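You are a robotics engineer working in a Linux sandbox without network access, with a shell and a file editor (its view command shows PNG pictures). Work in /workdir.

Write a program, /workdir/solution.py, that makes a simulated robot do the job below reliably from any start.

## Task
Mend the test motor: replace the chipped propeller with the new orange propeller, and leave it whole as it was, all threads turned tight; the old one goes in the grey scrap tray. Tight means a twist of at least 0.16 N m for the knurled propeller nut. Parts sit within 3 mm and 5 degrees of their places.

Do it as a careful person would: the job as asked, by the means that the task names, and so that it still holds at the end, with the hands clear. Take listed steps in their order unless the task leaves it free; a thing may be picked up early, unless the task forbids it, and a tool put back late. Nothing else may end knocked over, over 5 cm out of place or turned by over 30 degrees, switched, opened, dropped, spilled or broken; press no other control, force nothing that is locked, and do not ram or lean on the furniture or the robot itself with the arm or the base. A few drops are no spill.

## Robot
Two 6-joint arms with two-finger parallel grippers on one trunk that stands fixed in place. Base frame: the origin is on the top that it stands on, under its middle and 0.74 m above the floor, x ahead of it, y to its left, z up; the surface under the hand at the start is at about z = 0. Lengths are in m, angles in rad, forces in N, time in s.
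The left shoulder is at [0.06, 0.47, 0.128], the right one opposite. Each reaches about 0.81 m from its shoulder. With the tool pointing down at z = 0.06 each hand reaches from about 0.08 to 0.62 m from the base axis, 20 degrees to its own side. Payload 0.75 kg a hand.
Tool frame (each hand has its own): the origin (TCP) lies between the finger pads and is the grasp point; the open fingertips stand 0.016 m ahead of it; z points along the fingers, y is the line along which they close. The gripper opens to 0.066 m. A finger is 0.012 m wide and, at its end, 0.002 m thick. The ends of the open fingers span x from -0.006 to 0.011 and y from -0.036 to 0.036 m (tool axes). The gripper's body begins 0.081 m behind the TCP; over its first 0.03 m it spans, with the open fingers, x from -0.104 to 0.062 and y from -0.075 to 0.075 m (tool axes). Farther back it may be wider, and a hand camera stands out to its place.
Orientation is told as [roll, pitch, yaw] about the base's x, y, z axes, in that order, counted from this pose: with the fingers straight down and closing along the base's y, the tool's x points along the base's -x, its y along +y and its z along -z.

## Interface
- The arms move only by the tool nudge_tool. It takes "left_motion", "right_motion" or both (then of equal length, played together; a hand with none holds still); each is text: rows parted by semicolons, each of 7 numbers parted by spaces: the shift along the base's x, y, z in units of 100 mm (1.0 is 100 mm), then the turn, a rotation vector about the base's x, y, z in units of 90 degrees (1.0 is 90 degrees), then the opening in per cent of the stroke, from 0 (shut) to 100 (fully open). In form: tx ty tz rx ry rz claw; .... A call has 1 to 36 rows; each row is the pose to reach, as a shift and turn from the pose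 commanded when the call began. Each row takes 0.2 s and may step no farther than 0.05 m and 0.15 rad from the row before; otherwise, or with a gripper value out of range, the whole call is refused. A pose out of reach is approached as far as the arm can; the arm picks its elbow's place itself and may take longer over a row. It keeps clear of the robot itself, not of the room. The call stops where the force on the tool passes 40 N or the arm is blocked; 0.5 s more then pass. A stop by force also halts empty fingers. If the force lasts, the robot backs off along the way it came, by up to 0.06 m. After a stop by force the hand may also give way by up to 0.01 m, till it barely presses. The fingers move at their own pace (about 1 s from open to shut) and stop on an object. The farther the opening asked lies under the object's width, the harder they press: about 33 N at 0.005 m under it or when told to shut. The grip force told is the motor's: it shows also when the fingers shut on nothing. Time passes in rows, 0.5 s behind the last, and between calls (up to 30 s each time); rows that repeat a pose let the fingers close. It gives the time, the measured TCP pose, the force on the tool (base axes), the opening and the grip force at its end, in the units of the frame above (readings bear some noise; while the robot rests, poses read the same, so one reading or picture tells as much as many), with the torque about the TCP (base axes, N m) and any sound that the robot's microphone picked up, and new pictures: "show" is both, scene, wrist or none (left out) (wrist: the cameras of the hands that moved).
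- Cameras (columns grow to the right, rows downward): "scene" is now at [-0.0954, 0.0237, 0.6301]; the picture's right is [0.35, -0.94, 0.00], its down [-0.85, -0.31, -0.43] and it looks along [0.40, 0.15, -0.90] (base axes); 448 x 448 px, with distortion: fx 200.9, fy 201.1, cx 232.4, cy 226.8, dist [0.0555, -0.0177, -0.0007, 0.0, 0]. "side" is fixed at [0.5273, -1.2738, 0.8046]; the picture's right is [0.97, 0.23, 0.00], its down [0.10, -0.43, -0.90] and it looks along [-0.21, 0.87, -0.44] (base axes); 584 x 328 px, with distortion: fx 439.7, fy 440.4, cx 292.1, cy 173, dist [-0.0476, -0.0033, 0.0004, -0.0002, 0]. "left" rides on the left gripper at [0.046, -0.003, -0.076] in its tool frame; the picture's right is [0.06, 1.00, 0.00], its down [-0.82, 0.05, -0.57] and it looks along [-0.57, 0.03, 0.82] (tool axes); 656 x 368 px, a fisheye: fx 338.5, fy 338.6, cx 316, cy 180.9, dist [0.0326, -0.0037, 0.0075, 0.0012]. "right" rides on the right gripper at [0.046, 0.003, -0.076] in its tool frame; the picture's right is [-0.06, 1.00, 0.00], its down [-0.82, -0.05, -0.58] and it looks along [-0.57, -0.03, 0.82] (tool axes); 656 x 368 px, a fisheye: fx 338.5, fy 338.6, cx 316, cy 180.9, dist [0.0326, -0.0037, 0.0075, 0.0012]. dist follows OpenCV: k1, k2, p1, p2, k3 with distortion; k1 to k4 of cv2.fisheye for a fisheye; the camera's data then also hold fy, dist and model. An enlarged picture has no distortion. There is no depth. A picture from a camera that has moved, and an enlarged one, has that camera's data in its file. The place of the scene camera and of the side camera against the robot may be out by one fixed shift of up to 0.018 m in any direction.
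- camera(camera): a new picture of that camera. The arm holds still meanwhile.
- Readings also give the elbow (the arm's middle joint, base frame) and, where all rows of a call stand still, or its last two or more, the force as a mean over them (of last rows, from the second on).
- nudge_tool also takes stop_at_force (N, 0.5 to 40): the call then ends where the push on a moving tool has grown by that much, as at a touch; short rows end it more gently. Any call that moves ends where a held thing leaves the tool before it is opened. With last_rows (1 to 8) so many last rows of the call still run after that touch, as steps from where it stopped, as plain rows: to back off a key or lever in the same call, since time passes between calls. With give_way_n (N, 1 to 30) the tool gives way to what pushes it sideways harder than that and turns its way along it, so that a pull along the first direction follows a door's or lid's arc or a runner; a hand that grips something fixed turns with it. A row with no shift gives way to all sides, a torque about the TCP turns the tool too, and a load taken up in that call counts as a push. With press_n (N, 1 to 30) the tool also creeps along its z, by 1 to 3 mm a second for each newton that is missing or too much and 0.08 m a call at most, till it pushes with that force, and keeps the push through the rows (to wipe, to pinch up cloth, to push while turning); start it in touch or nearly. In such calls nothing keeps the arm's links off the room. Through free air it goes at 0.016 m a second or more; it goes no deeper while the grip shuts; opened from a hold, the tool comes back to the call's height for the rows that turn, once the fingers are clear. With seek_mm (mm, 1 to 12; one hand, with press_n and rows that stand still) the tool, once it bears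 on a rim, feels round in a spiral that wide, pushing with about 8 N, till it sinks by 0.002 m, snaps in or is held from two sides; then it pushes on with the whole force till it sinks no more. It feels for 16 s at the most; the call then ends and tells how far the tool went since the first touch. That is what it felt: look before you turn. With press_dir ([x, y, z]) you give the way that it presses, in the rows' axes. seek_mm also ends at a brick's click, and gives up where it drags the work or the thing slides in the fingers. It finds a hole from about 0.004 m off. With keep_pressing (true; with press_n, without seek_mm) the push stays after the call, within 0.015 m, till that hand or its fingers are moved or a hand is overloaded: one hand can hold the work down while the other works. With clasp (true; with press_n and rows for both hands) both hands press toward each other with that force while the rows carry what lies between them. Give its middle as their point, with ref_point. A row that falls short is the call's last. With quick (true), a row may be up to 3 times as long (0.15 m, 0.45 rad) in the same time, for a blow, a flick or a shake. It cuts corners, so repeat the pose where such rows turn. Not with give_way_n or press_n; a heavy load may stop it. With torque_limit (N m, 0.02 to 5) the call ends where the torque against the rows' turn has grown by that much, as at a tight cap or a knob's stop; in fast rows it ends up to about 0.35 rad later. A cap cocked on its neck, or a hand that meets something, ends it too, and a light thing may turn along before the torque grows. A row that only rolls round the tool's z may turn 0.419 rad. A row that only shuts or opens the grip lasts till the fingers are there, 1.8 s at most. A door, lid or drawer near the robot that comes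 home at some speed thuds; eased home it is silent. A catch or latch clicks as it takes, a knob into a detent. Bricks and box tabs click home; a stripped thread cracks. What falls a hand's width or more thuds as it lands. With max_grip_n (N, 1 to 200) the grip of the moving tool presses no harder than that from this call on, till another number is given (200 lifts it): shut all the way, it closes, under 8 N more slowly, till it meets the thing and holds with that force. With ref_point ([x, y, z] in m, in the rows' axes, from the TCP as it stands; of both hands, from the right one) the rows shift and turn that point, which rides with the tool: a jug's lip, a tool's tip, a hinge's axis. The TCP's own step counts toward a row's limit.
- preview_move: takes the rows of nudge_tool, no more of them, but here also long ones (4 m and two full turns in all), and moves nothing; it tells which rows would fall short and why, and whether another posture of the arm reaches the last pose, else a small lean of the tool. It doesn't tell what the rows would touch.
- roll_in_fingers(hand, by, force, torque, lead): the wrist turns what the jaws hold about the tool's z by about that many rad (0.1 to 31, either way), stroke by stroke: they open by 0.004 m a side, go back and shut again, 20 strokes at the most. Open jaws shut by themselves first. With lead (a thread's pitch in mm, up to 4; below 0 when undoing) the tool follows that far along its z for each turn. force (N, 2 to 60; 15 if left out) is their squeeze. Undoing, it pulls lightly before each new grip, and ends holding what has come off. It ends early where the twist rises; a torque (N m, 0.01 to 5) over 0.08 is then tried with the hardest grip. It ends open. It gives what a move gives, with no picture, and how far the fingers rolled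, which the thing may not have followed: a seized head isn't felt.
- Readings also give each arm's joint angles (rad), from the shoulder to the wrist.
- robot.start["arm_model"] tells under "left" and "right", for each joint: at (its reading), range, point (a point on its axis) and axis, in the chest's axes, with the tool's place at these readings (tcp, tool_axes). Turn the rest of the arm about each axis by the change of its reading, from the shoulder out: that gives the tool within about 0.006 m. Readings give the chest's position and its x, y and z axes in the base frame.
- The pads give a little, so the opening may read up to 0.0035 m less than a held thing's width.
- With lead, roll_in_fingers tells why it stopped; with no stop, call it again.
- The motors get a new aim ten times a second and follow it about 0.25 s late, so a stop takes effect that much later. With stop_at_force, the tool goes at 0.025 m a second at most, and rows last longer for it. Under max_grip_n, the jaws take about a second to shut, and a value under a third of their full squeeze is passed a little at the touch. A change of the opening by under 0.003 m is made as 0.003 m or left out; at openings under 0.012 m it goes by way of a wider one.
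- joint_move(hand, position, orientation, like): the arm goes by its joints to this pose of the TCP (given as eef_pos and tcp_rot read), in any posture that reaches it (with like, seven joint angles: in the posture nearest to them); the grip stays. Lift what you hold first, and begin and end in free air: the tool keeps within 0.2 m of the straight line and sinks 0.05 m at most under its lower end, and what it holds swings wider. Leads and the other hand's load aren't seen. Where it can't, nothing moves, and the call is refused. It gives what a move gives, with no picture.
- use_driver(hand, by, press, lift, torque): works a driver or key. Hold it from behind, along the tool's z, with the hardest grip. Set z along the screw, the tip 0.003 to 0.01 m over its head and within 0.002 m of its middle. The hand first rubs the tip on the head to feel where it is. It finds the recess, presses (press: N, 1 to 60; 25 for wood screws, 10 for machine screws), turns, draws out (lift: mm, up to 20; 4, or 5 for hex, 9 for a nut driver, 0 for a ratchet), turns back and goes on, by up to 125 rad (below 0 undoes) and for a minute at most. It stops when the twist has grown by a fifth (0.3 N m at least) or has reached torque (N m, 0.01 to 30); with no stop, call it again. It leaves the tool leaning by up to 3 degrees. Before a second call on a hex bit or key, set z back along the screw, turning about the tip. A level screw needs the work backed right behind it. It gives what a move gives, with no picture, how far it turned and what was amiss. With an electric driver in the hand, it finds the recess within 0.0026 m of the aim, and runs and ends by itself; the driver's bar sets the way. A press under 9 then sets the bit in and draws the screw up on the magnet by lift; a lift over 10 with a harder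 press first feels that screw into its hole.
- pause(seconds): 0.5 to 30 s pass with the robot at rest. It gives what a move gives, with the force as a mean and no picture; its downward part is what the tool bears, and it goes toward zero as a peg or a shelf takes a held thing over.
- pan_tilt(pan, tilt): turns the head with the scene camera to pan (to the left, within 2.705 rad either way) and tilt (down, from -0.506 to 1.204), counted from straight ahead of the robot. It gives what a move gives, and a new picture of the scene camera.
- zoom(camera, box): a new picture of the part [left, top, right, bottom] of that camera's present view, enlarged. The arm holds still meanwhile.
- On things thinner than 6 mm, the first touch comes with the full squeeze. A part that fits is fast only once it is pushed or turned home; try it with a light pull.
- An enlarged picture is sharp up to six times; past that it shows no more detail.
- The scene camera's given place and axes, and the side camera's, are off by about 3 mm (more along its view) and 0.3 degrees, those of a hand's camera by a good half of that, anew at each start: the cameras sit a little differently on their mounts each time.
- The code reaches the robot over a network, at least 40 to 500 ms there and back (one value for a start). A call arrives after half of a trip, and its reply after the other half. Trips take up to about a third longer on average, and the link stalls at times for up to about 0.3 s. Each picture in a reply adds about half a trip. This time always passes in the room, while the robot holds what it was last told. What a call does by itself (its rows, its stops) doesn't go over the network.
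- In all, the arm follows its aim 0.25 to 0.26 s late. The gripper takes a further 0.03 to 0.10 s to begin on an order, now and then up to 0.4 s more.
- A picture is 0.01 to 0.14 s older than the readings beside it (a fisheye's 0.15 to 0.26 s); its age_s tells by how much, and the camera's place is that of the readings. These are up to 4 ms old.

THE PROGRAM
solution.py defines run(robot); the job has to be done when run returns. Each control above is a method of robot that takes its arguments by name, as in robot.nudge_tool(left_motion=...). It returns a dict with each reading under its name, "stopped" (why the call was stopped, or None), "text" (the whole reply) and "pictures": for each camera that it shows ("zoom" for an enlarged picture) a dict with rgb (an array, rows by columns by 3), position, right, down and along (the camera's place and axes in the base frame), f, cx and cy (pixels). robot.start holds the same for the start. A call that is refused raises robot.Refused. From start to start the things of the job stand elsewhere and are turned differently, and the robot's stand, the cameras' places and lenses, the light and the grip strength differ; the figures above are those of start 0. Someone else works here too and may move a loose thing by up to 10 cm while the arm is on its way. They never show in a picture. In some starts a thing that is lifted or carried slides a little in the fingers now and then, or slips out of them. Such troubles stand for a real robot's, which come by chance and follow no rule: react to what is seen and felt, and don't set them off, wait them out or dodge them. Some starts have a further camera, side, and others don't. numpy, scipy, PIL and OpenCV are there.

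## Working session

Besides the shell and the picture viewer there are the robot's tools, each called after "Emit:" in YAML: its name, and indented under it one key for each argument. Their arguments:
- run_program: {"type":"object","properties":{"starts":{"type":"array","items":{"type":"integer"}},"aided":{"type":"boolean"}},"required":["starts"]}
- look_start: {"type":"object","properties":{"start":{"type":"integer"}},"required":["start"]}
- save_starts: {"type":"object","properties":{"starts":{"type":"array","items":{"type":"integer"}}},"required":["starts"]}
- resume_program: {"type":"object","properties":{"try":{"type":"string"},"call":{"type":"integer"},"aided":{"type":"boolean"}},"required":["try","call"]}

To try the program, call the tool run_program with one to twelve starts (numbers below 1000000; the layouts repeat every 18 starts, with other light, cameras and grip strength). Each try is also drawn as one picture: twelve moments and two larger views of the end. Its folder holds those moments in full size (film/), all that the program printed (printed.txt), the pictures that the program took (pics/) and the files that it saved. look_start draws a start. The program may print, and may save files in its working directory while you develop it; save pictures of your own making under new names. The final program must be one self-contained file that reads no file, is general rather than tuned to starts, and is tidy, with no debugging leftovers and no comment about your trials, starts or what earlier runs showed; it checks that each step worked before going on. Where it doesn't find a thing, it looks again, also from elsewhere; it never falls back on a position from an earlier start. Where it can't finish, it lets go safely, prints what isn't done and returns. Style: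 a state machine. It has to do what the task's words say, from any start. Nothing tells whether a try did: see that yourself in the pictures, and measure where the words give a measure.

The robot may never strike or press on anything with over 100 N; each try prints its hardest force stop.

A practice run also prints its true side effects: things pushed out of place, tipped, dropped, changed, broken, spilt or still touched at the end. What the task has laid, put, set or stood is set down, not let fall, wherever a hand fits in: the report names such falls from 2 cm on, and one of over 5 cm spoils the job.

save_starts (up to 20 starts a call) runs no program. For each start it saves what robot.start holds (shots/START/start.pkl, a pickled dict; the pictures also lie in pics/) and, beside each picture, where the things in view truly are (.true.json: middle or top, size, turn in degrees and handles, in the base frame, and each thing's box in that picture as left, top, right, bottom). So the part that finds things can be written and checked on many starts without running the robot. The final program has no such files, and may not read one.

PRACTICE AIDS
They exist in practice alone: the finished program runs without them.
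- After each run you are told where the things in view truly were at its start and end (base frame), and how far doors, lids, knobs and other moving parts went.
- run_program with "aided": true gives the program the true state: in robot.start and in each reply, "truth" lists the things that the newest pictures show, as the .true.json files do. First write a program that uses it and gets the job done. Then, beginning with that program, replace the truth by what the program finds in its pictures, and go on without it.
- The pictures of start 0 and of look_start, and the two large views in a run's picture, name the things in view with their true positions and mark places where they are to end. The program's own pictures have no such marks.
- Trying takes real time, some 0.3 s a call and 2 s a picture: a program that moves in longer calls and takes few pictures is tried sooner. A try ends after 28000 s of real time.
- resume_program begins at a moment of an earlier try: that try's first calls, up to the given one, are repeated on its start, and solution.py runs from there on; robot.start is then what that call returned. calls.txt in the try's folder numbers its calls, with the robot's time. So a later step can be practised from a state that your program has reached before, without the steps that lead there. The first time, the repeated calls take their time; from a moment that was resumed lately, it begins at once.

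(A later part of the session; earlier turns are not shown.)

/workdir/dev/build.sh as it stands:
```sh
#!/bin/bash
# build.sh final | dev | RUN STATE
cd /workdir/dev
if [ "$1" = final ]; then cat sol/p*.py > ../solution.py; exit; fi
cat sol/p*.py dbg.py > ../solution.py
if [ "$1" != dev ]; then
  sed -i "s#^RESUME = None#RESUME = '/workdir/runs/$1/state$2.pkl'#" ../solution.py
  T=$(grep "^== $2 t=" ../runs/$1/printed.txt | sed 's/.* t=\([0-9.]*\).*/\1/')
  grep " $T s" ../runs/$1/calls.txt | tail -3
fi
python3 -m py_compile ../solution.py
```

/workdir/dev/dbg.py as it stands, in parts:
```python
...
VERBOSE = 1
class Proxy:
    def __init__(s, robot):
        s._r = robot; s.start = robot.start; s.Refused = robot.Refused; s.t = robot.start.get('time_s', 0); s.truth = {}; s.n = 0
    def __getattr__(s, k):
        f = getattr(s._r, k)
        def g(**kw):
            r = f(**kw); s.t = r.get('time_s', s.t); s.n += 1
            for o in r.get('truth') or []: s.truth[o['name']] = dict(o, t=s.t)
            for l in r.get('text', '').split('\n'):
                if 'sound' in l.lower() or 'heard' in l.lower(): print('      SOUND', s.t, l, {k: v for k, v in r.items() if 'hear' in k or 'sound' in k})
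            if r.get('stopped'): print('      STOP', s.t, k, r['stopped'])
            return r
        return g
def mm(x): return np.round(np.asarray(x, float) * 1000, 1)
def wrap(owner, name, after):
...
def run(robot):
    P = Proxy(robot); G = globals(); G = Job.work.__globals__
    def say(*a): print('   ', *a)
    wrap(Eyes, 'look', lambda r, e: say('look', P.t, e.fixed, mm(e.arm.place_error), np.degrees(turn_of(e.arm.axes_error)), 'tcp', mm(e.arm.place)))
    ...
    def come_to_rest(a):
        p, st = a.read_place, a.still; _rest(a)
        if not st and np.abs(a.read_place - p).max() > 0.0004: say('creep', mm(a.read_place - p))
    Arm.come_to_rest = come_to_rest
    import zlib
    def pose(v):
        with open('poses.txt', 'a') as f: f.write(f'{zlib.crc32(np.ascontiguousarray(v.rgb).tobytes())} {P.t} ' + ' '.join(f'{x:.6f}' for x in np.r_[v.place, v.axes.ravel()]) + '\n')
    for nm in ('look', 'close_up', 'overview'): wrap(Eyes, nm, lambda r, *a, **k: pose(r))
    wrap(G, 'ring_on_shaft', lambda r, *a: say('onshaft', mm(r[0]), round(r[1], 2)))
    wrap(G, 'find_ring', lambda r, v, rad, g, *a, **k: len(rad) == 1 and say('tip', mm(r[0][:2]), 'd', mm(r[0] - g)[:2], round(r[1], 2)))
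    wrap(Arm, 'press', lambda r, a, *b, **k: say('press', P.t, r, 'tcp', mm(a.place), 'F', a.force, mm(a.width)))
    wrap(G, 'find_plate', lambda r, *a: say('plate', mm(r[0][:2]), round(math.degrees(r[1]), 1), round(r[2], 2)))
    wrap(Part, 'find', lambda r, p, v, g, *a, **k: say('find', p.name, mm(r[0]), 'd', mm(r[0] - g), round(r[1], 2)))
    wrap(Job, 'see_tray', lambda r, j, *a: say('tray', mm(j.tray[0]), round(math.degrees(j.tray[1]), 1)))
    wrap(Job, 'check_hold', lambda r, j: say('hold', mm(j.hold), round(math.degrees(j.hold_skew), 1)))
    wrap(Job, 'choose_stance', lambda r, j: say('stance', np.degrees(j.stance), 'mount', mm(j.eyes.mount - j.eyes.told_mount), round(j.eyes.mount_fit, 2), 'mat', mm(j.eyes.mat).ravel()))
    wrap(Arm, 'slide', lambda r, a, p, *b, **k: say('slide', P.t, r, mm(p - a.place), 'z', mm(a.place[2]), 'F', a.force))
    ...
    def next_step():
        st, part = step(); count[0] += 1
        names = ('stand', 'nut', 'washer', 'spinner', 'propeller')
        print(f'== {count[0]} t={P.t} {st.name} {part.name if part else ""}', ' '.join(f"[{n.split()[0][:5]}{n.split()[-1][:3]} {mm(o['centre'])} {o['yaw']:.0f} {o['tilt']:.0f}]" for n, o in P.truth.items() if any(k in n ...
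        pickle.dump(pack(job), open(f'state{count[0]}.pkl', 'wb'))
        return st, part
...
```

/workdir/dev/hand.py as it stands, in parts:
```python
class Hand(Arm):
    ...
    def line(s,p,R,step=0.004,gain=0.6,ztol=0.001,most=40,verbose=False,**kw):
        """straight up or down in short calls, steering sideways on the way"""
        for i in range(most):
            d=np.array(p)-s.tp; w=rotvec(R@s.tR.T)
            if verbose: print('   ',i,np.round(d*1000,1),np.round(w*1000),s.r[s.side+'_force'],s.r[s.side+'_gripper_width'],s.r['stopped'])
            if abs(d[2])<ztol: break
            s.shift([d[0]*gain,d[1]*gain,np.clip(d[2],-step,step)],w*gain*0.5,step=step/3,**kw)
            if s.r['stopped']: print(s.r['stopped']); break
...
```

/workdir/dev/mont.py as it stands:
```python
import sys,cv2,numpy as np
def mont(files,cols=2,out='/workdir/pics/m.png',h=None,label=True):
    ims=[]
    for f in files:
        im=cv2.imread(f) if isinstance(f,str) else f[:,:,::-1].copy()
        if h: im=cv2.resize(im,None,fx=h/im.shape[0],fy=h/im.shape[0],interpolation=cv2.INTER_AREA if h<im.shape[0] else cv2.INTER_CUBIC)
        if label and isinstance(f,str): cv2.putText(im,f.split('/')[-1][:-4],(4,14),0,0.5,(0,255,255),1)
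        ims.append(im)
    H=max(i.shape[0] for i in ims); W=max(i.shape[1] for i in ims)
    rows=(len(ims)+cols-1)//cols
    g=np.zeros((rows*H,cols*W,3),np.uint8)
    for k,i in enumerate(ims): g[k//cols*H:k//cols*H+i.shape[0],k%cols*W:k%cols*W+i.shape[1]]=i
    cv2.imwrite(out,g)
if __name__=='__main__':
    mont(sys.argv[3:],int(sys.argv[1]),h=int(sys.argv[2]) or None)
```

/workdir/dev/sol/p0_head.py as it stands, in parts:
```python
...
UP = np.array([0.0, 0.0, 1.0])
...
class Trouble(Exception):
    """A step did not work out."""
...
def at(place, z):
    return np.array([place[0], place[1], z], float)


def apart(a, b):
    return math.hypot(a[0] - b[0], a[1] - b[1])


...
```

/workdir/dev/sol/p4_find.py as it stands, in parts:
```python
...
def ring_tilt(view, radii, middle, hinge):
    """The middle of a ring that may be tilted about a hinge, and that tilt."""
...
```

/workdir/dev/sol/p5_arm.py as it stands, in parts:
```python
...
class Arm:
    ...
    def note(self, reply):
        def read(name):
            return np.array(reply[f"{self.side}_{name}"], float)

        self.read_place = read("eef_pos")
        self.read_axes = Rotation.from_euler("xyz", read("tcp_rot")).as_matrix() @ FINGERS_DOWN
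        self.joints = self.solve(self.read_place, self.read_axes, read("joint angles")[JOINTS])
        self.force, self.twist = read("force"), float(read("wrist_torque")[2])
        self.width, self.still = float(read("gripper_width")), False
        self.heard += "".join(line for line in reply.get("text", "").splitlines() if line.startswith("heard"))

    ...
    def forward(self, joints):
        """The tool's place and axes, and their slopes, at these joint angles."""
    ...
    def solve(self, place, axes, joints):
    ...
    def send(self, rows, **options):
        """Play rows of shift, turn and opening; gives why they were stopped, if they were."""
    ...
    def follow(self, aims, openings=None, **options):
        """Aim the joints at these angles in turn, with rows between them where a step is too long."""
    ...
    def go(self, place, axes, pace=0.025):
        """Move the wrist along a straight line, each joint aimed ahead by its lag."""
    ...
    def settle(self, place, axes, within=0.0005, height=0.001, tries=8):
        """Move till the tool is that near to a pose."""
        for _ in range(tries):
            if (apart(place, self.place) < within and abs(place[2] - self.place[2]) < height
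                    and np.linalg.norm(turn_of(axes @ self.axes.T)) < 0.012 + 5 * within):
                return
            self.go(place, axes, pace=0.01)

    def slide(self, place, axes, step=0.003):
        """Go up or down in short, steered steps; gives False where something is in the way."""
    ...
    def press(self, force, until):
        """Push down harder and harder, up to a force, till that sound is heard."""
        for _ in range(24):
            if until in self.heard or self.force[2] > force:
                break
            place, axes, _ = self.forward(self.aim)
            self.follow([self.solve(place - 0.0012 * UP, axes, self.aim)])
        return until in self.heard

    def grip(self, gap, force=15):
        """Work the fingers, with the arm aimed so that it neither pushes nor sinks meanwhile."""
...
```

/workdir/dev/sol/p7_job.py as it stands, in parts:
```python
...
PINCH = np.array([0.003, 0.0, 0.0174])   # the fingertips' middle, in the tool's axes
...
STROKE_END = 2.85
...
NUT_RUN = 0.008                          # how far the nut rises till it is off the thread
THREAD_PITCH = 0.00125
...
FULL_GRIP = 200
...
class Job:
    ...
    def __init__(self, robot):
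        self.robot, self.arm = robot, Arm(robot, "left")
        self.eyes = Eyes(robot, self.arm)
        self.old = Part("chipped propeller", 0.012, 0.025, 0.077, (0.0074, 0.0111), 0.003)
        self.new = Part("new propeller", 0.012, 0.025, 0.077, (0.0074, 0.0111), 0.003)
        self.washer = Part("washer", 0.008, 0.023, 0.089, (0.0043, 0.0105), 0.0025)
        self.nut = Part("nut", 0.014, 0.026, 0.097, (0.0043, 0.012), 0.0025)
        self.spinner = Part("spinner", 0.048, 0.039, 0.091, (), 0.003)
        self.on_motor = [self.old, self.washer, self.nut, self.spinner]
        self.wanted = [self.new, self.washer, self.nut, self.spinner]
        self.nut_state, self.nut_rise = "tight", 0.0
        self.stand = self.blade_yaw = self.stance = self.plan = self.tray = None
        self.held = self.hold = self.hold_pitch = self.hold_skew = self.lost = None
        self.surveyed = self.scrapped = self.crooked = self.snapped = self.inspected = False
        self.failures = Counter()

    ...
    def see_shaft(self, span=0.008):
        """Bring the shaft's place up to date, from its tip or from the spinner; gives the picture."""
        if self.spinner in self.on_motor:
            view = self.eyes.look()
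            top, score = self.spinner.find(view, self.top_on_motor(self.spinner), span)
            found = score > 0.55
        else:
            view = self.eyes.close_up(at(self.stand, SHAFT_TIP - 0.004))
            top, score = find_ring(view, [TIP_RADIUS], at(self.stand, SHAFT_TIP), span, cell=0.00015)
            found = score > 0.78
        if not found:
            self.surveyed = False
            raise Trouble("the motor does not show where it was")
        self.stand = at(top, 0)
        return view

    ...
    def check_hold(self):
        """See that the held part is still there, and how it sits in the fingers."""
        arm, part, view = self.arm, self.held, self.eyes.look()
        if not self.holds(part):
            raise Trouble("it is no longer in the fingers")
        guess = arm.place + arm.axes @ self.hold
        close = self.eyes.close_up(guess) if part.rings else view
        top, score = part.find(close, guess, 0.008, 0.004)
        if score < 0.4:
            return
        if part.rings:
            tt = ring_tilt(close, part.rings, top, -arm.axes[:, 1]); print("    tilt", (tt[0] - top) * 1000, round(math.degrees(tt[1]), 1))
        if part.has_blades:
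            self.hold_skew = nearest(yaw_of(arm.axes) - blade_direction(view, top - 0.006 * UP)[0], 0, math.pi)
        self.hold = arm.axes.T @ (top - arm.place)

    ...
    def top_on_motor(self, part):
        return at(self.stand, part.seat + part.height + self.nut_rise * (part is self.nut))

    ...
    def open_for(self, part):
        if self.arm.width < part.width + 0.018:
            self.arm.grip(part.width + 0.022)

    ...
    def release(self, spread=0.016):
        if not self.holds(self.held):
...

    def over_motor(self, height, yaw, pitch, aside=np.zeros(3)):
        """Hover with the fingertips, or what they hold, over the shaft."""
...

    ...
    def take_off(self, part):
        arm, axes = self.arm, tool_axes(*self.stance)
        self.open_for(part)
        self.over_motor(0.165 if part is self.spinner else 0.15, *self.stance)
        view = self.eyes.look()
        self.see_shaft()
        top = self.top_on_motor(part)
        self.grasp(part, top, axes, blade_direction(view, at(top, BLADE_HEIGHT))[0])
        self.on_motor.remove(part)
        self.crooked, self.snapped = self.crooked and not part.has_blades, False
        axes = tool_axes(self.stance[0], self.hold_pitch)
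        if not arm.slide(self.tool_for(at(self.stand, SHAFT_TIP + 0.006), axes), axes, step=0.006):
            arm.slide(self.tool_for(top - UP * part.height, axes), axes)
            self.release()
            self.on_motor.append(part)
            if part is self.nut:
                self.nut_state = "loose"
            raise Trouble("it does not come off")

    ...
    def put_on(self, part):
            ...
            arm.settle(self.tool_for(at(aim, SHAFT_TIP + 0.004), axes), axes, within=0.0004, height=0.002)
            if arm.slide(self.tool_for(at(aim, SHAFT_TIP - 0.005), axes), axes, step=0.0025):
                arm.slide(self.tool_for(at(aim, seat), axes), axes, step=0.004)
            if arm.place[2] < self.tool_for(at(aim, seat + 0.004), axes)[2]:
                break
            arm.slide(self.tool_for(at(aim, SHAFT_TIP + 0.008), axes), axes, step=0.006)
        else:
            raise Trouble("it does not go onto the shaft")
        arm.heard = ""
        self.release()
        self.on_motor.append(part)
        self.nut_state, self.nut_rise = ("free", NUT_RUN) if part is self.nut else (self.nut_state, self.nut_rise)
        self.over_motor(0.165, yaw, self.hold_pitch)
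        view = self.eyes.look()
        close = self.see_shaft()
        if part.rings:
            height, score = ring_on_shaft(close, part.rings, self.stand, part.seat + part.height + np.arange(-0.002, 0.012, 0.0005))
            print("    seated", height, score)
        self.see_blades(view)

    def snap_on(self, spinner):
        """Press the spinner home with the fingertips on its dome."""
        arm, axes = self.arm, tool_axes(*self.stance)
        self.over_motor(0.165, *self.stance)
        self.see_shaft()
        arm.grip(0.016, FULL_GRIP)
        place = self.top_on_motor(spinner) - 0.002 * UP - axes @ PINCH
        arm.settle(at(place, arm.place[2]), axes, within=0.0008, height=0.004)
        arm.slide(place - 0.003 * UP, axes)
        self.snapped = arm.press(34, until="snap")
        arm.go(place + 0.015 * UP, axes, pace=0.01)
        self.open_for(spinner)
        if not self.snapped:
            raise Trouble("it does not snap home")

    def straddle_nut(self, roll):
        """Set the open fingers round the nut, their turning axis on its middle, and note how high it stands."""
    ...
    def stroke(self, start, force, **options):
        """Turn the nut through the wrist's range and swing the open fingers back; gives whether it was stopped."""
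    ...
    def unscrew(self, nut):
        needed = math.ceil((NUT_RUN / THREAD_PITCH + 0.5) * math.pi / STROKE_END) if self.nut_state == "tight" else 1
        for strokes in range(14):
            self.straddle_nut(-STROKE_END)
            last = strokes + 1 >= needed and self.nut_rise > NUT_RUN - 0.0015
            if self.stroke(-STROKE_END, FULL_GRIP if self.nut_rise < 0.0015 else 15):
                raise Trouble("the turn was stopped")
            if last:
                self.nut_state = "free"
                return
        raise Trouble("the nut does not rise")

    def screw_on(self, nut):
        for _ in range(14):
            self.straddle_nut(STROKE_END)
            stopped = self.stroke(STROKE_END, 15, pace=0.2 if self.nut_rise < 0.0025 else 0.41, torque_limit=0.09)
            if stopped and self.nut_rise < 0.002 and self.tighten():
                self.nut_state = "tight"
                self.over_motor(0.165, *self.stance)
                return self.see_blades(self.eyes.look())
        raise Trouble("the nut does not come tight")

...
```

```bash
cd /workdir/dev/sol; cat p2_grid.py p3_edges.py p4_find.py; cat ../sol.py; cat ../t_tip.py
```

```text
# ---------------------------------------------------------------- the mat's grid

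FINE, COARSE = 0.01, 0.05


def grid_lines(view):
    """Two layers: how much lighter the mat is than its surroundings, and where it shows."""
    mask = cv2.erode(is_green(view.rgb).astype(np.uint8), np.ones((5, 5), np.uint8)).astype(np.float32)
    grey = view.rgb.astype(np.float32).sum(2) + 10
    base = cv2.GaussianBlur(grey * mask, (0, 0), 4) / (cv2.GaussianBlur(mask, (0, 0), 4) + 1e-4)
    return np.dstack([np.clip(grey / (base + 1e-3) - 1, -0.15, 0.25) * mask, mask])


def grid_patches(view, lines, on_mat, cells):
    """Windowed patches of the mat from above: middle, x values, y values and line pattern."""
    middle = np.round(view.place + view.axes[:, 2] * view.place[2] * 0.6, 3)
    plan = Plan(view, at(middle, 0), 0.24, 0.001)
    both = plan.draw(lines) * (plan.seen & on_mat(plan.x, plan.y))[..., None]
    window = np.outer(*[np.hanning(cells + 2)[1:-1]] * 2)
    starts = range(0, len(both) - cells, cells // 2)
    for i in starts:
        for j in starts:
            pattern, weight = (both[i:i + cells, j:j + cells, k] * window for k in (0, 1))
            total = weight.sum()
            if total > 0.45 * window.sum():
                xs, ys = plan.x[i:i + cells, 0], plan.y[0, j:j + cells]
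                middle = np.array([weight.sum(1) @ xs, weight.sum(0) @ ys, 0]) / total
                yield middle, xs, ys, (pattern - weight * pattern.sum() / total) / total


def on_table(view, change, rays):
    """Where rays meet the table, once the camera is shifted and turned by change."""
    place, rays = view.place + change[:3], rays @ (turn_by(change[3:]) @ view.axes).T
    return place[:2] - rays[:, :2] * (place[2] / rays[:, 2])[:, None]


def move_view(view, change):
    view.place, view.axes = view.place + change[:3], turn_by(change[3:]) @ view.axes


def match_line_spacing(view, lines, on_mat):
    """Set the camera's height and axes by the spacing and direction of the lines."""
    sweep, found = np.arange(-24.0, 25.0), []
    for middle, xs, ys, pattern in grid_patches(view, lines, on_mat, 56):
        for axis in (0, 1):
            fx, fy = sweep + (axis == 0) / FINE, sweep + (axis == 1) / FINE
            power = np.abs(np.exp(-2j * np.pi * np.outer(fx, xs)) @ pattern @ np.exp(-2j * np.pi * np.outer(ys, fy)))
            i, j = np.unravel_index(power.argmax(), power.shape)
            if 0 < min(i, j) and max(i, j) < len(sweep) - 1 and power[i, j] > 0.002:
                found.append([*middle, axis, fx[i] + peak_offset(*power[i - 1:i + 2, j]),
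                              fy[j] + peak_offset(*power[i, j - 1:j + 2])])
    if len(found) < 8:
        return False
    found = np.array(found)
    pick = np.arange(len(found)), found[:, 3].astype(int)
    rays = [(found[:, :3] + step - view.place) @ view.axes for step in ([0, 0, 0], [0.002, 0, 0], [0, 0.002, 0])]

    def residuals(x):
        here, along_x, along_y = (on_table(view, np.r_[0, 0, x], r)[pick] / (0.002 * FINE) for r in rays)
        return np.r_[along_x - here - found[:, 4], along_y - here - found[:, 5]]

    move_view(view, np.r_[0, 0, robust_fit(residuals, 1.5, [0.015, 0.1, 0.1, 0.1])[0]])
    return True


def match_line_places(view, lines, on_mat):
    """Move the camera till the fine lines lie on whole centimetres; gives the share that does."""
    patches = list(grid_patches(view, lines, on_mat, 36))
    if len(patches) < 6:
        return 0.0
    middles = np.array([patch[0] for patch in patches])
    waves = np.array([[pattern.sum(1) @ np.exp(2j * np.pi * xs / FINE), pattern.sum(0) @ np.exp(2j * np.pi * ys / FINE)]
                      for _, xs, ys, pattern in patches])
    weight = np.minimum(np.abs(waves) / (np.median(np.abs(waves)) + 1e-12), 1.3)
    common = np.angle((np.exp(1j * np.angle(waves)) * weight).sum(0)) * FINE / (2 * np.pi)
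    wanted = middles[:, :2] - np.angle(waves) * FINE / (2 * np.pi) + common
    rays = (middles - view.place) @ view.axes
    change, left = robust_fit(lambda x: (nearest(on_table(view, x, rays) - wanted, 0, FINE) * weight).ravel(),
                              0.0004, [0.02, 0.02, 0.01, 0.05, 0.05, 0.05])
    move_view(view, change - np.r_[common, 0, 0, 0, 0])
    return float(np.mean(np.abs(left) < 0.0008 * weight.ravel()))


def match_coarse_lines(view, lines, on_mat):
    """Shift the camera by whole fine cells till the bold lines lie on multiples of their spacing."""
    count = round(COARSE / FINE)
    votes = np.zeros((2, count))
    for _, xs, ys, pattern in grid_patches(view, lines, on_mat, 36):
        for axis, (values, profile) in enumerate(((xs, pattern.sum(1)), (ys, pattern.sum(0)))):
            line = np.round(values / FINE).astype(int)
            close = np.abs(values / FINE - line) < 0.16
            np.add.at(votes[axis], line[close] % count, profile[close])
    view.place = view.place - at(votes.argmax(1) * FINE, 0)


def register(view, on_mat):
    """Correct a view's pose by the grid; where that fails, it stays as it was."""
    place, axes, lines = view.place, view.axes, grid_lines(view)
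    if all(match_line_spacing(view, lines, on_mat) for _ in range(2)):
        share = [match_line_places(view, lines, on_mat) for _ in range(3)][-1]
        if share > 0.75:
            match_coarse_lines(view, lines, on_mat)
            view.place = at(nearest(view.place[:2], place[:2], COARSE), view.place[2])
            return True
    view.place, view.axes = place, axes
    return False


# ---------------------------------------------------------------- edges and shapes

def peak_offset(before, peak, after):
    return 0.5 * (before - after) / np.minimum(before - 2 * peak + after, -1e-12)


def fit_edges(view, model, prior, reaches, rising=False):
    """Fit the unknowns of model, which gives pixels and normals, to the picture's edges.

    Gives the unknowns and the share of the outline that lies on an edge.
    """
    image, x, share = cv2.GaussianBlur(view.tone, (0, 0), 0.8), np.zeros(len(prior)), 0.0
    for reach in reaches:
        pixels, normals = model(x)
        steps = np.arange(-reach - 1, reach + 1.01, 0.5)
        across = sample(image, pixels[:, None] + steps[None, :, None] * normals[:, None])
        steps, rise = steps[2:-2], across[:, 4:] - across[:, :-4]
        rise = rise.mean(2) if rising else np.linalg.norm(rise, axis=2)
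        k = np.clip((rise * np.exp(-0.5 * (steps / reach / 1.2) ** 2)).argmax(1), 1, len(steps) - 2)
        before, peak, after = (rise[np.arange(len(k)), k + j] for j in (-1, 0, 1))
        good = (peak > 4) & (peak >= before) & (peak >= after) & view.shows(pixels, reach)
        if good.sum() < 8:
            return x, 0.0
        edge = pixels + (steps[k] + 0.5 * peak_offset(before, peak, after))[:, None] * normals
        x, left = robust_fit(lambda x: ((model(x)[0] - edge) * normals).sum(1)[good], max(0.7, reach / 4), prior, x)
        share = float(np.sum(np.abs(left) < max(1.2, reach / 3)) / len(good))
    return x, share


def polyline(corners, counts):
    """Points and tangents along straight edges."""
    points, tangents = [], []
    for a, b, count in zip(corners, corners[1:], counts):
        points.append(a + np.linspace(0.08, 0.92, count)[:, None] * (b - a))
        tangents.append(np.tile((b - a) / np.linalg.norm(b - a), (count, 1)))
    return np.vstack(points), np.vstack(tangents)


def rectangle(centre, yaw, half_length, half_width):
    along, across = heading(yaw) * half_length, heading(yaw + math.pi / 2) * half_width
    corners = [centre + i * along + j * across for i, j in ((1, 1), (-1, 1), (-1, -1), (1, -1), (1, 1))]
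    return polyline(corners, [round(half / 0.0015) for half in (half_length, half_width) * 2])


def circles(centre, radii, count=72):
    angles = np.arange(count) * 2 * math.pi / count
    spokes = np.column_stack([np.cos(angles), np.sin(angles), 0 * angles])
    return np.vstack([centre + r * spokes for r in radii]), np.tile(np.cross(UP, spokes), (len(radii), 1))


def edge_field(view, plan):
    """Edge directions from above, as vectors of the doubled angle whose length levels off at one."""
    image = cv2.GaussianBlur(plan.draw(view.tone), (0, 0), 1.3)
    gx, gy = (cv2.Sobel(image, cv2.CV_32F, j, i, scale=1.3 / 8) for i, j in ((1, 0), (0, 1)))
    strength = ((gx * gx + gy * gy).sum(2) + 4) / (plan.seen + np.float32(1e-9))
    return (gx * gx - gy * gy).sum(2) / strength, (2 * gx * gy).sum(2) / strength


def mean_over(layer, cell, points, weights=1.0):
    """For each place of a plan, the weighted mean of a layer over points laid round that place."""
    half = int(np.abs(points[:, :2]).max() / cell) + 3
    kernel = np.zeros((2 * half + 1,) * 2, np.float32)
    np.add.at(kernel, tuple((np.round(points[:, :2] / cell).astype(int) + half).T), weights / len(points))
    return cv2.filter2D(np.float32(layer), -1, cv2.GaussianBlur(kernel, (0, 0), 0.6), borderType=cv2.BORDER_CONSTANT)


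def votes(field, cell, points, tangents):
    """For each place of a plan, how well an outline round it follows the edges (up to one)."""
    x, y = tangents[:, 0], tangents[:, 1]
    return mean_over(field[0], cell, points, y * y - x * x) + mean_over(field[1], cell, points, -2 * x * y)


# ---------------------------------------------------------------- finding things

PLATE_HALF, PLATE_TOP = 0.0635, 0.012
BLADE_HEIGHT, SHAFT_TIP, TIP_RADIUS = 0.083, 0.122, 0.00295
TRAY_HALVES, TRAY_RIM, TRAY_FLOOR = (0.134, 0.0415), 0.022, 0.004
SPINNER_SHAPE = np.array([[0, 19.9], [8, 19.6], [16, 19.3], [22, 17.3], [28, 15.2], [33, 13.9], [38, 11.5],
                          [42, 8.8], [45, 6.0], [47, 3.2], [48, 0]]) / 1000
FINGER_SHAPE = np.array([[11.4, 43.6, 0.6], [8.9, 33, 17.4], [-1.3, 33, 17.4], [-6.3, 33, -12.1]]) / 1000


def orangeness(rgb):
    r, g, b = cv2.split(cv2.GaussianBlur(rgb.astype(np.float32), (0, 0), 0.7) + 4)
    return np.clip((r / g - 1.42) / 0.2, 0, 1) * (g > 1.1 * b) * (r > 60)


def greyness(rgb):
    r, g, b = cv2.split(cv2.GaussianBlur(rgb.astype(np.float32), (0, 0), 1.0) + 4)
    return ((r > 0.85 * g) & (r < 1.55 * b)).astype(np.float32)


def finger_offset(view, place, axes):
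    """Where the open fingers show, in the tool's axes, against where they should; and how well they fit."""
    def model(x):
        sides = []
        for side in (1, -1):
            points, tangents = polyline(FINGER_SHAPE * [1, side, 1], (25, 25, 35))
            sides.append(view.outline(place + (points + x) @ axes.T, -side * tangents @ axes.T))
        return tuple(np.vstack(part) for part in zip(*sides))

    return fit_edges(view, model, [0.003] * 3, (12, 6, 3, 2), rising=True)


def find_rectangle(view, guess, span, halves, yaws, cell, solid=False):
    """The best level, grey rectangle near a guess: its middle, its yaw and the share of its edges that shows.

    Of a solid one, the lower edges that face the camera count as well.
    """
    def edges(middle, yaw):
        points, tangents = rectangle(middle, yaw, *halves)
        facing = (np.cross(tangents, UP) * (view.place - points)).sum(1) > 0.15 * view.place[2]
        lower = facing & solid
        return np.vstack([points, points[lower] * [1, 1, 0]]), np.vstack([tangents, tangents[lower]])

    plan = Plan(view, guess, span + math.hypot(*halves) + 0.02, cell)
    field, grey, found = edge_field(view, plan), plan.draw(greyness(view.rgb)), []
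    for yaw in yaws:
        inside = np.vstack([rectangle(np.zeros(3), yaw, halves[0] - k, halves[1] - k)[0] for k in (0.008, 0.02)])
        points, tangents = edges(guess, yaw)
        score = votes(field, cell, view.along_ray(points, guess[2]) - guess, tangents) + 0.3 * mean_over(grey, cell, inside)
        found.append((*plan.best(np.where(plan.distance(guess) <= span, score, -1)), yaw))
    middle, _, yaw = max(found, key=lambda entry: entry[1])
    points, tangents = edges(middle, yaw)

    def model(x):
        turn = turn_by(x[2] * UP).T
        return view.outline((points - middle) @ turn + middle + at(x, 0), tangents @ turn)

    x, share = fit_edges(view, model, [0.005, 0.005, 0.05], (5, 3, 2))
    return middle + at(x, 0), yaw + x[2], share


def find_plate(view, guess, span, yaw=None):
    """The middle and yaw of the stand's plate, and the share of its edges that shows."""
    halves, guess = (PLATE_HALF, PLATE_HALF), at(guess, PLATE_TOP)
    if yaw is None:
        guess, yaw, _ = find_rectangle(view, guess, span, halves, np.radians(np.arange(0, 90, 4)), 0.002, True)
        span = 0.02
    return find_rectangle(view, guess, span, halves, yaw + np.radians(np.arange(-6, 7, 1.5)), 0.001, True)


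def blade_points(yaw, radii):
    return np.outer(np.r_[radii, -np.asarray(radii)], heading(yaw))


def blade_direction(view, hub):
    """The yaw of the blades round a hub, and how fully orange they show along it."""
    radii, yaws = np.arange(0.035, 0.09, 0.002), np.radians(np.arange(0, 180, 0.5))
    pixels = view.project(hub + np.array([blade_points(yaw, radii) for yaw in yaws]))
    orange = (sample(orangeness(view.rgb), pixels) * view.shows(pixels)).mean(1)
    turns = nearest(yaws - yaws[orange.argmax()], 0, math.pi)
    weight = np.maximum(orange - 0.4 * orange.max(), 1e-9) * (np.abs(turns) < 0.35)
    return yaws[orange.argmax()] + weight @ turns / weight.sum(), float(orange.max())


def propeller_candidates(view, guess, span, count=5):
    """Middles of the long orange things on the table, the likeliest first."""
    plan = Plan(view, guess, span + 0.15, 0.002)
    orange, score = plan.draw(orangeness(view.rgb)) * plan.seen, -1
    for yaw in np.radians(np.arange(0, 180, 3)):
        blades = blade_points(yaw, np.arange(0.02, 0.112, 0.002))
        beside = heading(yaw + math.pi / 2) * 0.02
        around = np.vstack([blades + beside, blades - beside, np.tile(blade_points(yaw, np.arange(0.12, 0.14, 0.002)), (5, 1))])
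        score = np.maximum(score, mean_over(orange, plan.cell, blades) - mean_over(orange, plan.cell, around))
    score = np.where(plan.distance(guess) <= span, score, -1)
    for _ in range(count):
        place, best = plan.best(score)
        if best > 0.3:
            yield place
        score[plan.distance(place) < 0.06] = -1


def ring_votes(view, radii, guess, span, cell):
    plan = Plan(view, guess, span + max(radii) + 5 * cell, cell)
    score = votes(edge_field(view, plan), cell, *circles(np.zeros(3), radii, 360))
    return plan.best(np.where(plan.distance(guess) <= span, score, -1))


def find_ring(view, radii, guess, span, slack=0.0, cell=0.00025):
    """The middle of a level ring near a guess whose height is known within slack, and how well it fits."""
    heights = guess[2] + 0.002 * np.arange(-round(slack / 0.002), round(slack / 0.002) + 1)
    middle, score = max((ring_votes(view, radii, view.along_ray(guess, z), span, cell) for z in heights),
                        key=lambda entry: entry[1])
    reach = max(2, round(0.0005 * view.focal[0] / np.linalg.norm(middle - view.place)))
    x, _ = fit_edges(view, lambda x: view.outline(*circles(middle + x, radii)),
                     [0.003, 0.003, max(slack, 1e-5)], (reach + 1, reach))
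    return middle + x, score


def ring_on_shaft(view, radii, axis, heights):
    """The height at which a ring sits on the shaft, and how well it fits."""
    middle, score = max((ring_votes(view, radii, at(axis, z), 0.0003, 0.00025) for z in heights), key=lambda entry: entry[1])
    x, _ = fit_edges(view, lambda x: view.outline(*circles(middle + x, radii)), [0.0002, 0.0002, 0.002], (4, 3))
    return middle[2] + x[2], score


def ring_tilt(view, radii, middle, hinge):
    """The middle of a ring that may be tilted about a hinge, and that tilt."""
    points, tangents = circles(np.zeros(3), radii)

    def model(x):
        turn = turn_by(x[3] * hinge).T
        return view.outline(middle + x[:3] + points @ turn, tangents @ turn)

    x, _ = fit_edges(view, model, [0.003, 0.003, 0.003, 0.2], (8, 5, 3))
    return middle + x[:3], x[3]


def spinner_outline(view, top):
    """Pixels and outward normals of the outline of a spinner with its point at top."""
    depth = SPINNER_SHAPE[-1, 0]
    surface = np.vstack([circles(UP * (z - depth), [r], 90)[0] for z, r in SPINNER_SHAPE])
    pixels = view.project(top + surface)
    normals = circles(np.zeros(3), [1.0], 90)[0][:, :2]
    return pixels[(pixels @ normals.T).argmax(0)], normals


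def find_spinner(view, guess, span, slack=0.0):
    """The point of an upright spinner near a guess whose height is known within slack, and how well it fits."""
    pixels, _ = spinner_outline(view, guess)
    middle = guess - UP * SPINNER_SHAPE[-1, 0] / 2
    rim = view.along_ray(view.place + view.rays(pixels), middle[2])
    sides = np.roll(rim, -3, 0) - np.roll(rim, 3, 0)
    plan = Plan(view, middle, span + 0.045, 0.0007)
    score = votes(edge_field(view, plan), plan.cell, rim - middle, sides / np.linalg.norm(sides, axis=1)[:, None])
    score += 0.5 * mean_over(plan.draw(greyness(view.rgb)), plan.cell, 0.8 * (rim - middle))
    top = at(plan.best(np.where(plan.distance(middle) <= span, score, -1))[0], guess[2])
    x, share = fit_edges(view, lambda x: spinner_outline(view, top + x), [0.003, 0.003, max(slack, 1e-5)], (10, 6, 4))
    return top + x, share


def likeness(before, after, place, half):
    """How alike two pictures show the edges round a place (up to one)."""
    plans = [(view, Plan(view, place, half, 0.001)) for view in (before, after)]
    a, b = (np.ravel(edge_field(view, plan)) for view, plan in plans)
    return float(a @ b / np.linalg.norm(a) / np.linalg.norm(b))


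import glob,sys,json,pickle
for _f in sorted(glob.glob('/workdir/dev/sol/p*.py')): exec(open(_f).read())
from mont import mont
np.set_printoptions(precision=4, suppress=True, linewidth=200)
import zlib,os
def load(f):
    d=json.load(open(f[:-4]+'.json')); d['rgb']=cv2.imread(f)[:,:,::-1].copy(); v=View(d); v.t=None
    p=os.path.dirname(f)+'/../poses.txt'
    if os.path.exists(p):
        c=str(zlib.crc32(v.rgb.tobytes()))
        for l in open(p):
            w=l.split()
            if w[0]==c: x=np.array(w[1:],float); v.t,v.place,v.axes=x[0],x[1:4],x[4:].reshape(3,3)
    return v
exec(open('sol.py').read())
import re
ims=[]
for r in sys.argv[1:]:
  st=None
  for l in open(f'../runs/{r}/printed.txt'):
    if l.startswith('    tip'): st=np.array(re.findall(r'[-\d.]+',l)[:2],float)/1000; break
  res=[]
  for f in sorted(glob.glob(f'../runs/{r}/pics/*_zoom.png')):
    v=load(f)
    if v.t is None or v.place[2]>0.4: continue
    p=v.project(at(st,SHAFT_TIP))
    if not v.shows(p,60) or apart(v.place,st)>0.08: continue
    m,s=find_ring(v,[TIP_RADIUS],at(st,SHAFT_TIP),0.005,cell=0.00015)
    if apart(m,st)<0.003 and s>0.6: res.append((s,f,m,v))
  res.sort(key=lambda x:x[0])
  for s,f,m,v in res[:4]+res[-1:]:
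    im=v.rgb[:,:,::-1].copy()
    for p in v.project(circles(m,[TIP_RADIUS],16)[0]): cv2.circle(im,tuple(np.round(p).astype(int)),1,(255,0,255),-1)
    cv2.putText(im,f'{s:.2f}',(5,40),0,0.8,(255,255,0),2)
    cv2.imwrite(f'/tmp/r{len(ims)}.png',im); ims.append(f'/tmp/r{len(ims)}.png')
os.system('python3 mont.py 5 280 '+' '.join(ims))
```

```bash
cd /workdir/dev; python3 - <<'EOF'
import re
def sub(f, a, b, n=1):
    s=open(f).read(); assert s.count(a)>=1, (f,a); open(f,'w').write(s.replace(a,b) if n==0 else s.replace(a,b,n))
J='sol/p7_job.py'; A='sol/p5_arm.py'
sub(A, '''self.heard += "".join(line for line in reply.get("text", "").splitlines() if line.startswith("heard"))''', '''self.heard += str(reply.get("heard") or "")''')
sub(A, '''        for _ in range(24):
            if until in self.heard or self.force[2] > force:
                break
            place, axes, _ = self.forward(self.aim)
            self.follow([self.solve(place - 0.0012 * UP, axes, self.aim)])
        return until in self.heard
''', '''        for _ in range(24):
            if self.aim is None or until in self.heard or self.force[2] > force:
                return
            self.aim = self.solve(self.forward(self.aim)[0] - 0.0012 * UP, self.forward(self.aim)[1], self.aim)
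            self.send([(-0.0012 * UP, np.zeros(3), self.opening)])
''')
sub(J, "found = score > 0.78", "found = score > (0.6 if apart(top, self.stand) < 0.0025 else 0.78)")
sub(J, '''        needed = math.ceil((NUT_RUN / THREAD_PITCH + 0.5) * math.pi / STROKE_END) if self.nut_state == "tight" else 1
        for strokes in range(14):
            self.straddle_nut(-STROKE_END)
            last = strokes + 1 >= needed and self.nut_rise > NUT_RUN - 0.0015
            if self.stroke(-STROKE_END, FULL_GRIP if self.nut_rise < 0.0015 else 15):
                raise Trouble("the turn was stopped")
            if last:
''', '''        for _ in range(14):
            self.straddle_nut(-STROKE_END)
            risen = self.nut_rise > NUT_RUN - 0.0015
            if self.stroke(-STROKE_END, FULL_GRIP if self.nut_rise < 0.0015 else 15):
                raise Trouble("the turn was stopped")
            self.turns_undone += STROKE_END / math.pi
            if risen and self.turns_undone > NUT_RUN / THREAD_PITCH + 0.5:
''')
sub(J, '''self.nut_state, self.nut_rise = "tight", 0.0''', '''self.nut_state, self.nut_rise, self.turns_undone = "tight", 0.0, 0.0''')
sub(J, '''    def screw_on(self, nut):
''', '''    def screw_on(self, nut):
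        self.turns_undone = 0.0
''')
sub(J, '''        arm.heard = ""
        self.release()''', '''        self.release()''')
sub(J, '''self.crooked, self.snapped = self.crooked and not part.has_blades, False''', '''self.crooked, self.snapped, arm.heard = self.crooked and not part.has_blades, False, ""''')
sub(J, '''        self.over_motor(0.165, *self.stance)
        self.see_shaft()
        arm.grip(0.016, FULL_GRIP)
        place = self.top_on_motor(spinner) - 0.002 * UP - axes @ PINCH
        arm.settle(at(place, arm.place[2]), axes, within=0.0008, height=0.004)
        arm.slide(place - 0.003 * UP, axes)
        self.snapped = arm.press(34, until="snap")
        arm.go(place + 0.015 * UP, axes, pace=0.01)
        self.open_for(spinner)
        if not self.snapped:
''', '''        if "snap" not in arm.heard:
            self.over_motor(0.165, *self.stance)
            self.see_shaft()
            arm.grip(0.016, FULL_GRIP)
            place = self.top_on_motor(spinner) - 0.002 * UP - axes @ PINCH
            arm.settle(at(place, arm.place[2]), axes, within=0.0008, height=0.004)
            arm.slide(place - 0.003 * UP, axes)
            arm.press(34, until="snap")
            arm.go(place + 0.015 * UP, axes, pace=0.01)
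            self.open_for(spinner)
        self.snapped = "snap" in arm.heard
        if not self.snapped:
''')
sub(J, '''        if part.rings:
            tt = ring_tilt(close, part.rings, top, -arm.axes[:, 1]); print("    tilt", (tt[0] - top) * 1000, round(math.degrees(tt[1]), 1))
''', '''        if part.rings:
            ring_tilt(close, part.rings, top, -arm.axes[:, 1])
''')
sub(J, '''            print("    seated", height, score)
''', '')
D='dbg.py'
sub(D, "class Proxy:", "def log(*a):\n    with open('log.txt', 'a') as f: print(*a, file=f)\n_print = print\ndef print(*a, file=None):\n    if file: return _print(*a, file=file)\n    _print(*a); log('!!', *a)\nclass Proxy:")
sub(D, "print('      SOUND'", "log('      SOUND'")
sub(D, "print('      STOP'", "log('      STOP'")
sub(D, "def say(*a): print('   ', *a)", "def say(*a): log('   ', *a)")
sub(D, "        print(f'== {count[0]}", "        log(f'== {count[0]}")
sub(D, "    wrap(G, 'ring_on_shaft'", "    wrap(G, 'ring_tilt', lambda r, v, rad, m, *a: say('tilt', mm(r[0] - m), round(math.degrees(r[1]), 1)))\n    wrap(G, 'ring_on_shaft'")
sub('build.sh', 'printed.txt', 'log.txt')
EOF
./build.sh dev; ls /workdir/runs/038_start0 | head -50
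```

```text
calls.txt
film
film.png
pics
poses.txt
printed.txt
solution.py
state1.pkl
state10.pkl
state11.pkl
state12.pkl
state13.pkl
state14.pkl
state15.pkl
state16.pkl
state17.pkl
state18.pkl
state19.pkl
state2.pkl
state20.pkl
state21.pkl
state22.pkl
state23.pkl
state24.pkl
state25.pkl
state26.pkl
state27.pkl
state28.pkl
state29.pkl
state3.pkl
state30.pkl
state31.pkl
state32.pkl
state4.pkl
state5.pkl
state6.pkl
state7.pkl
state8.pkl
state9.pkl
```

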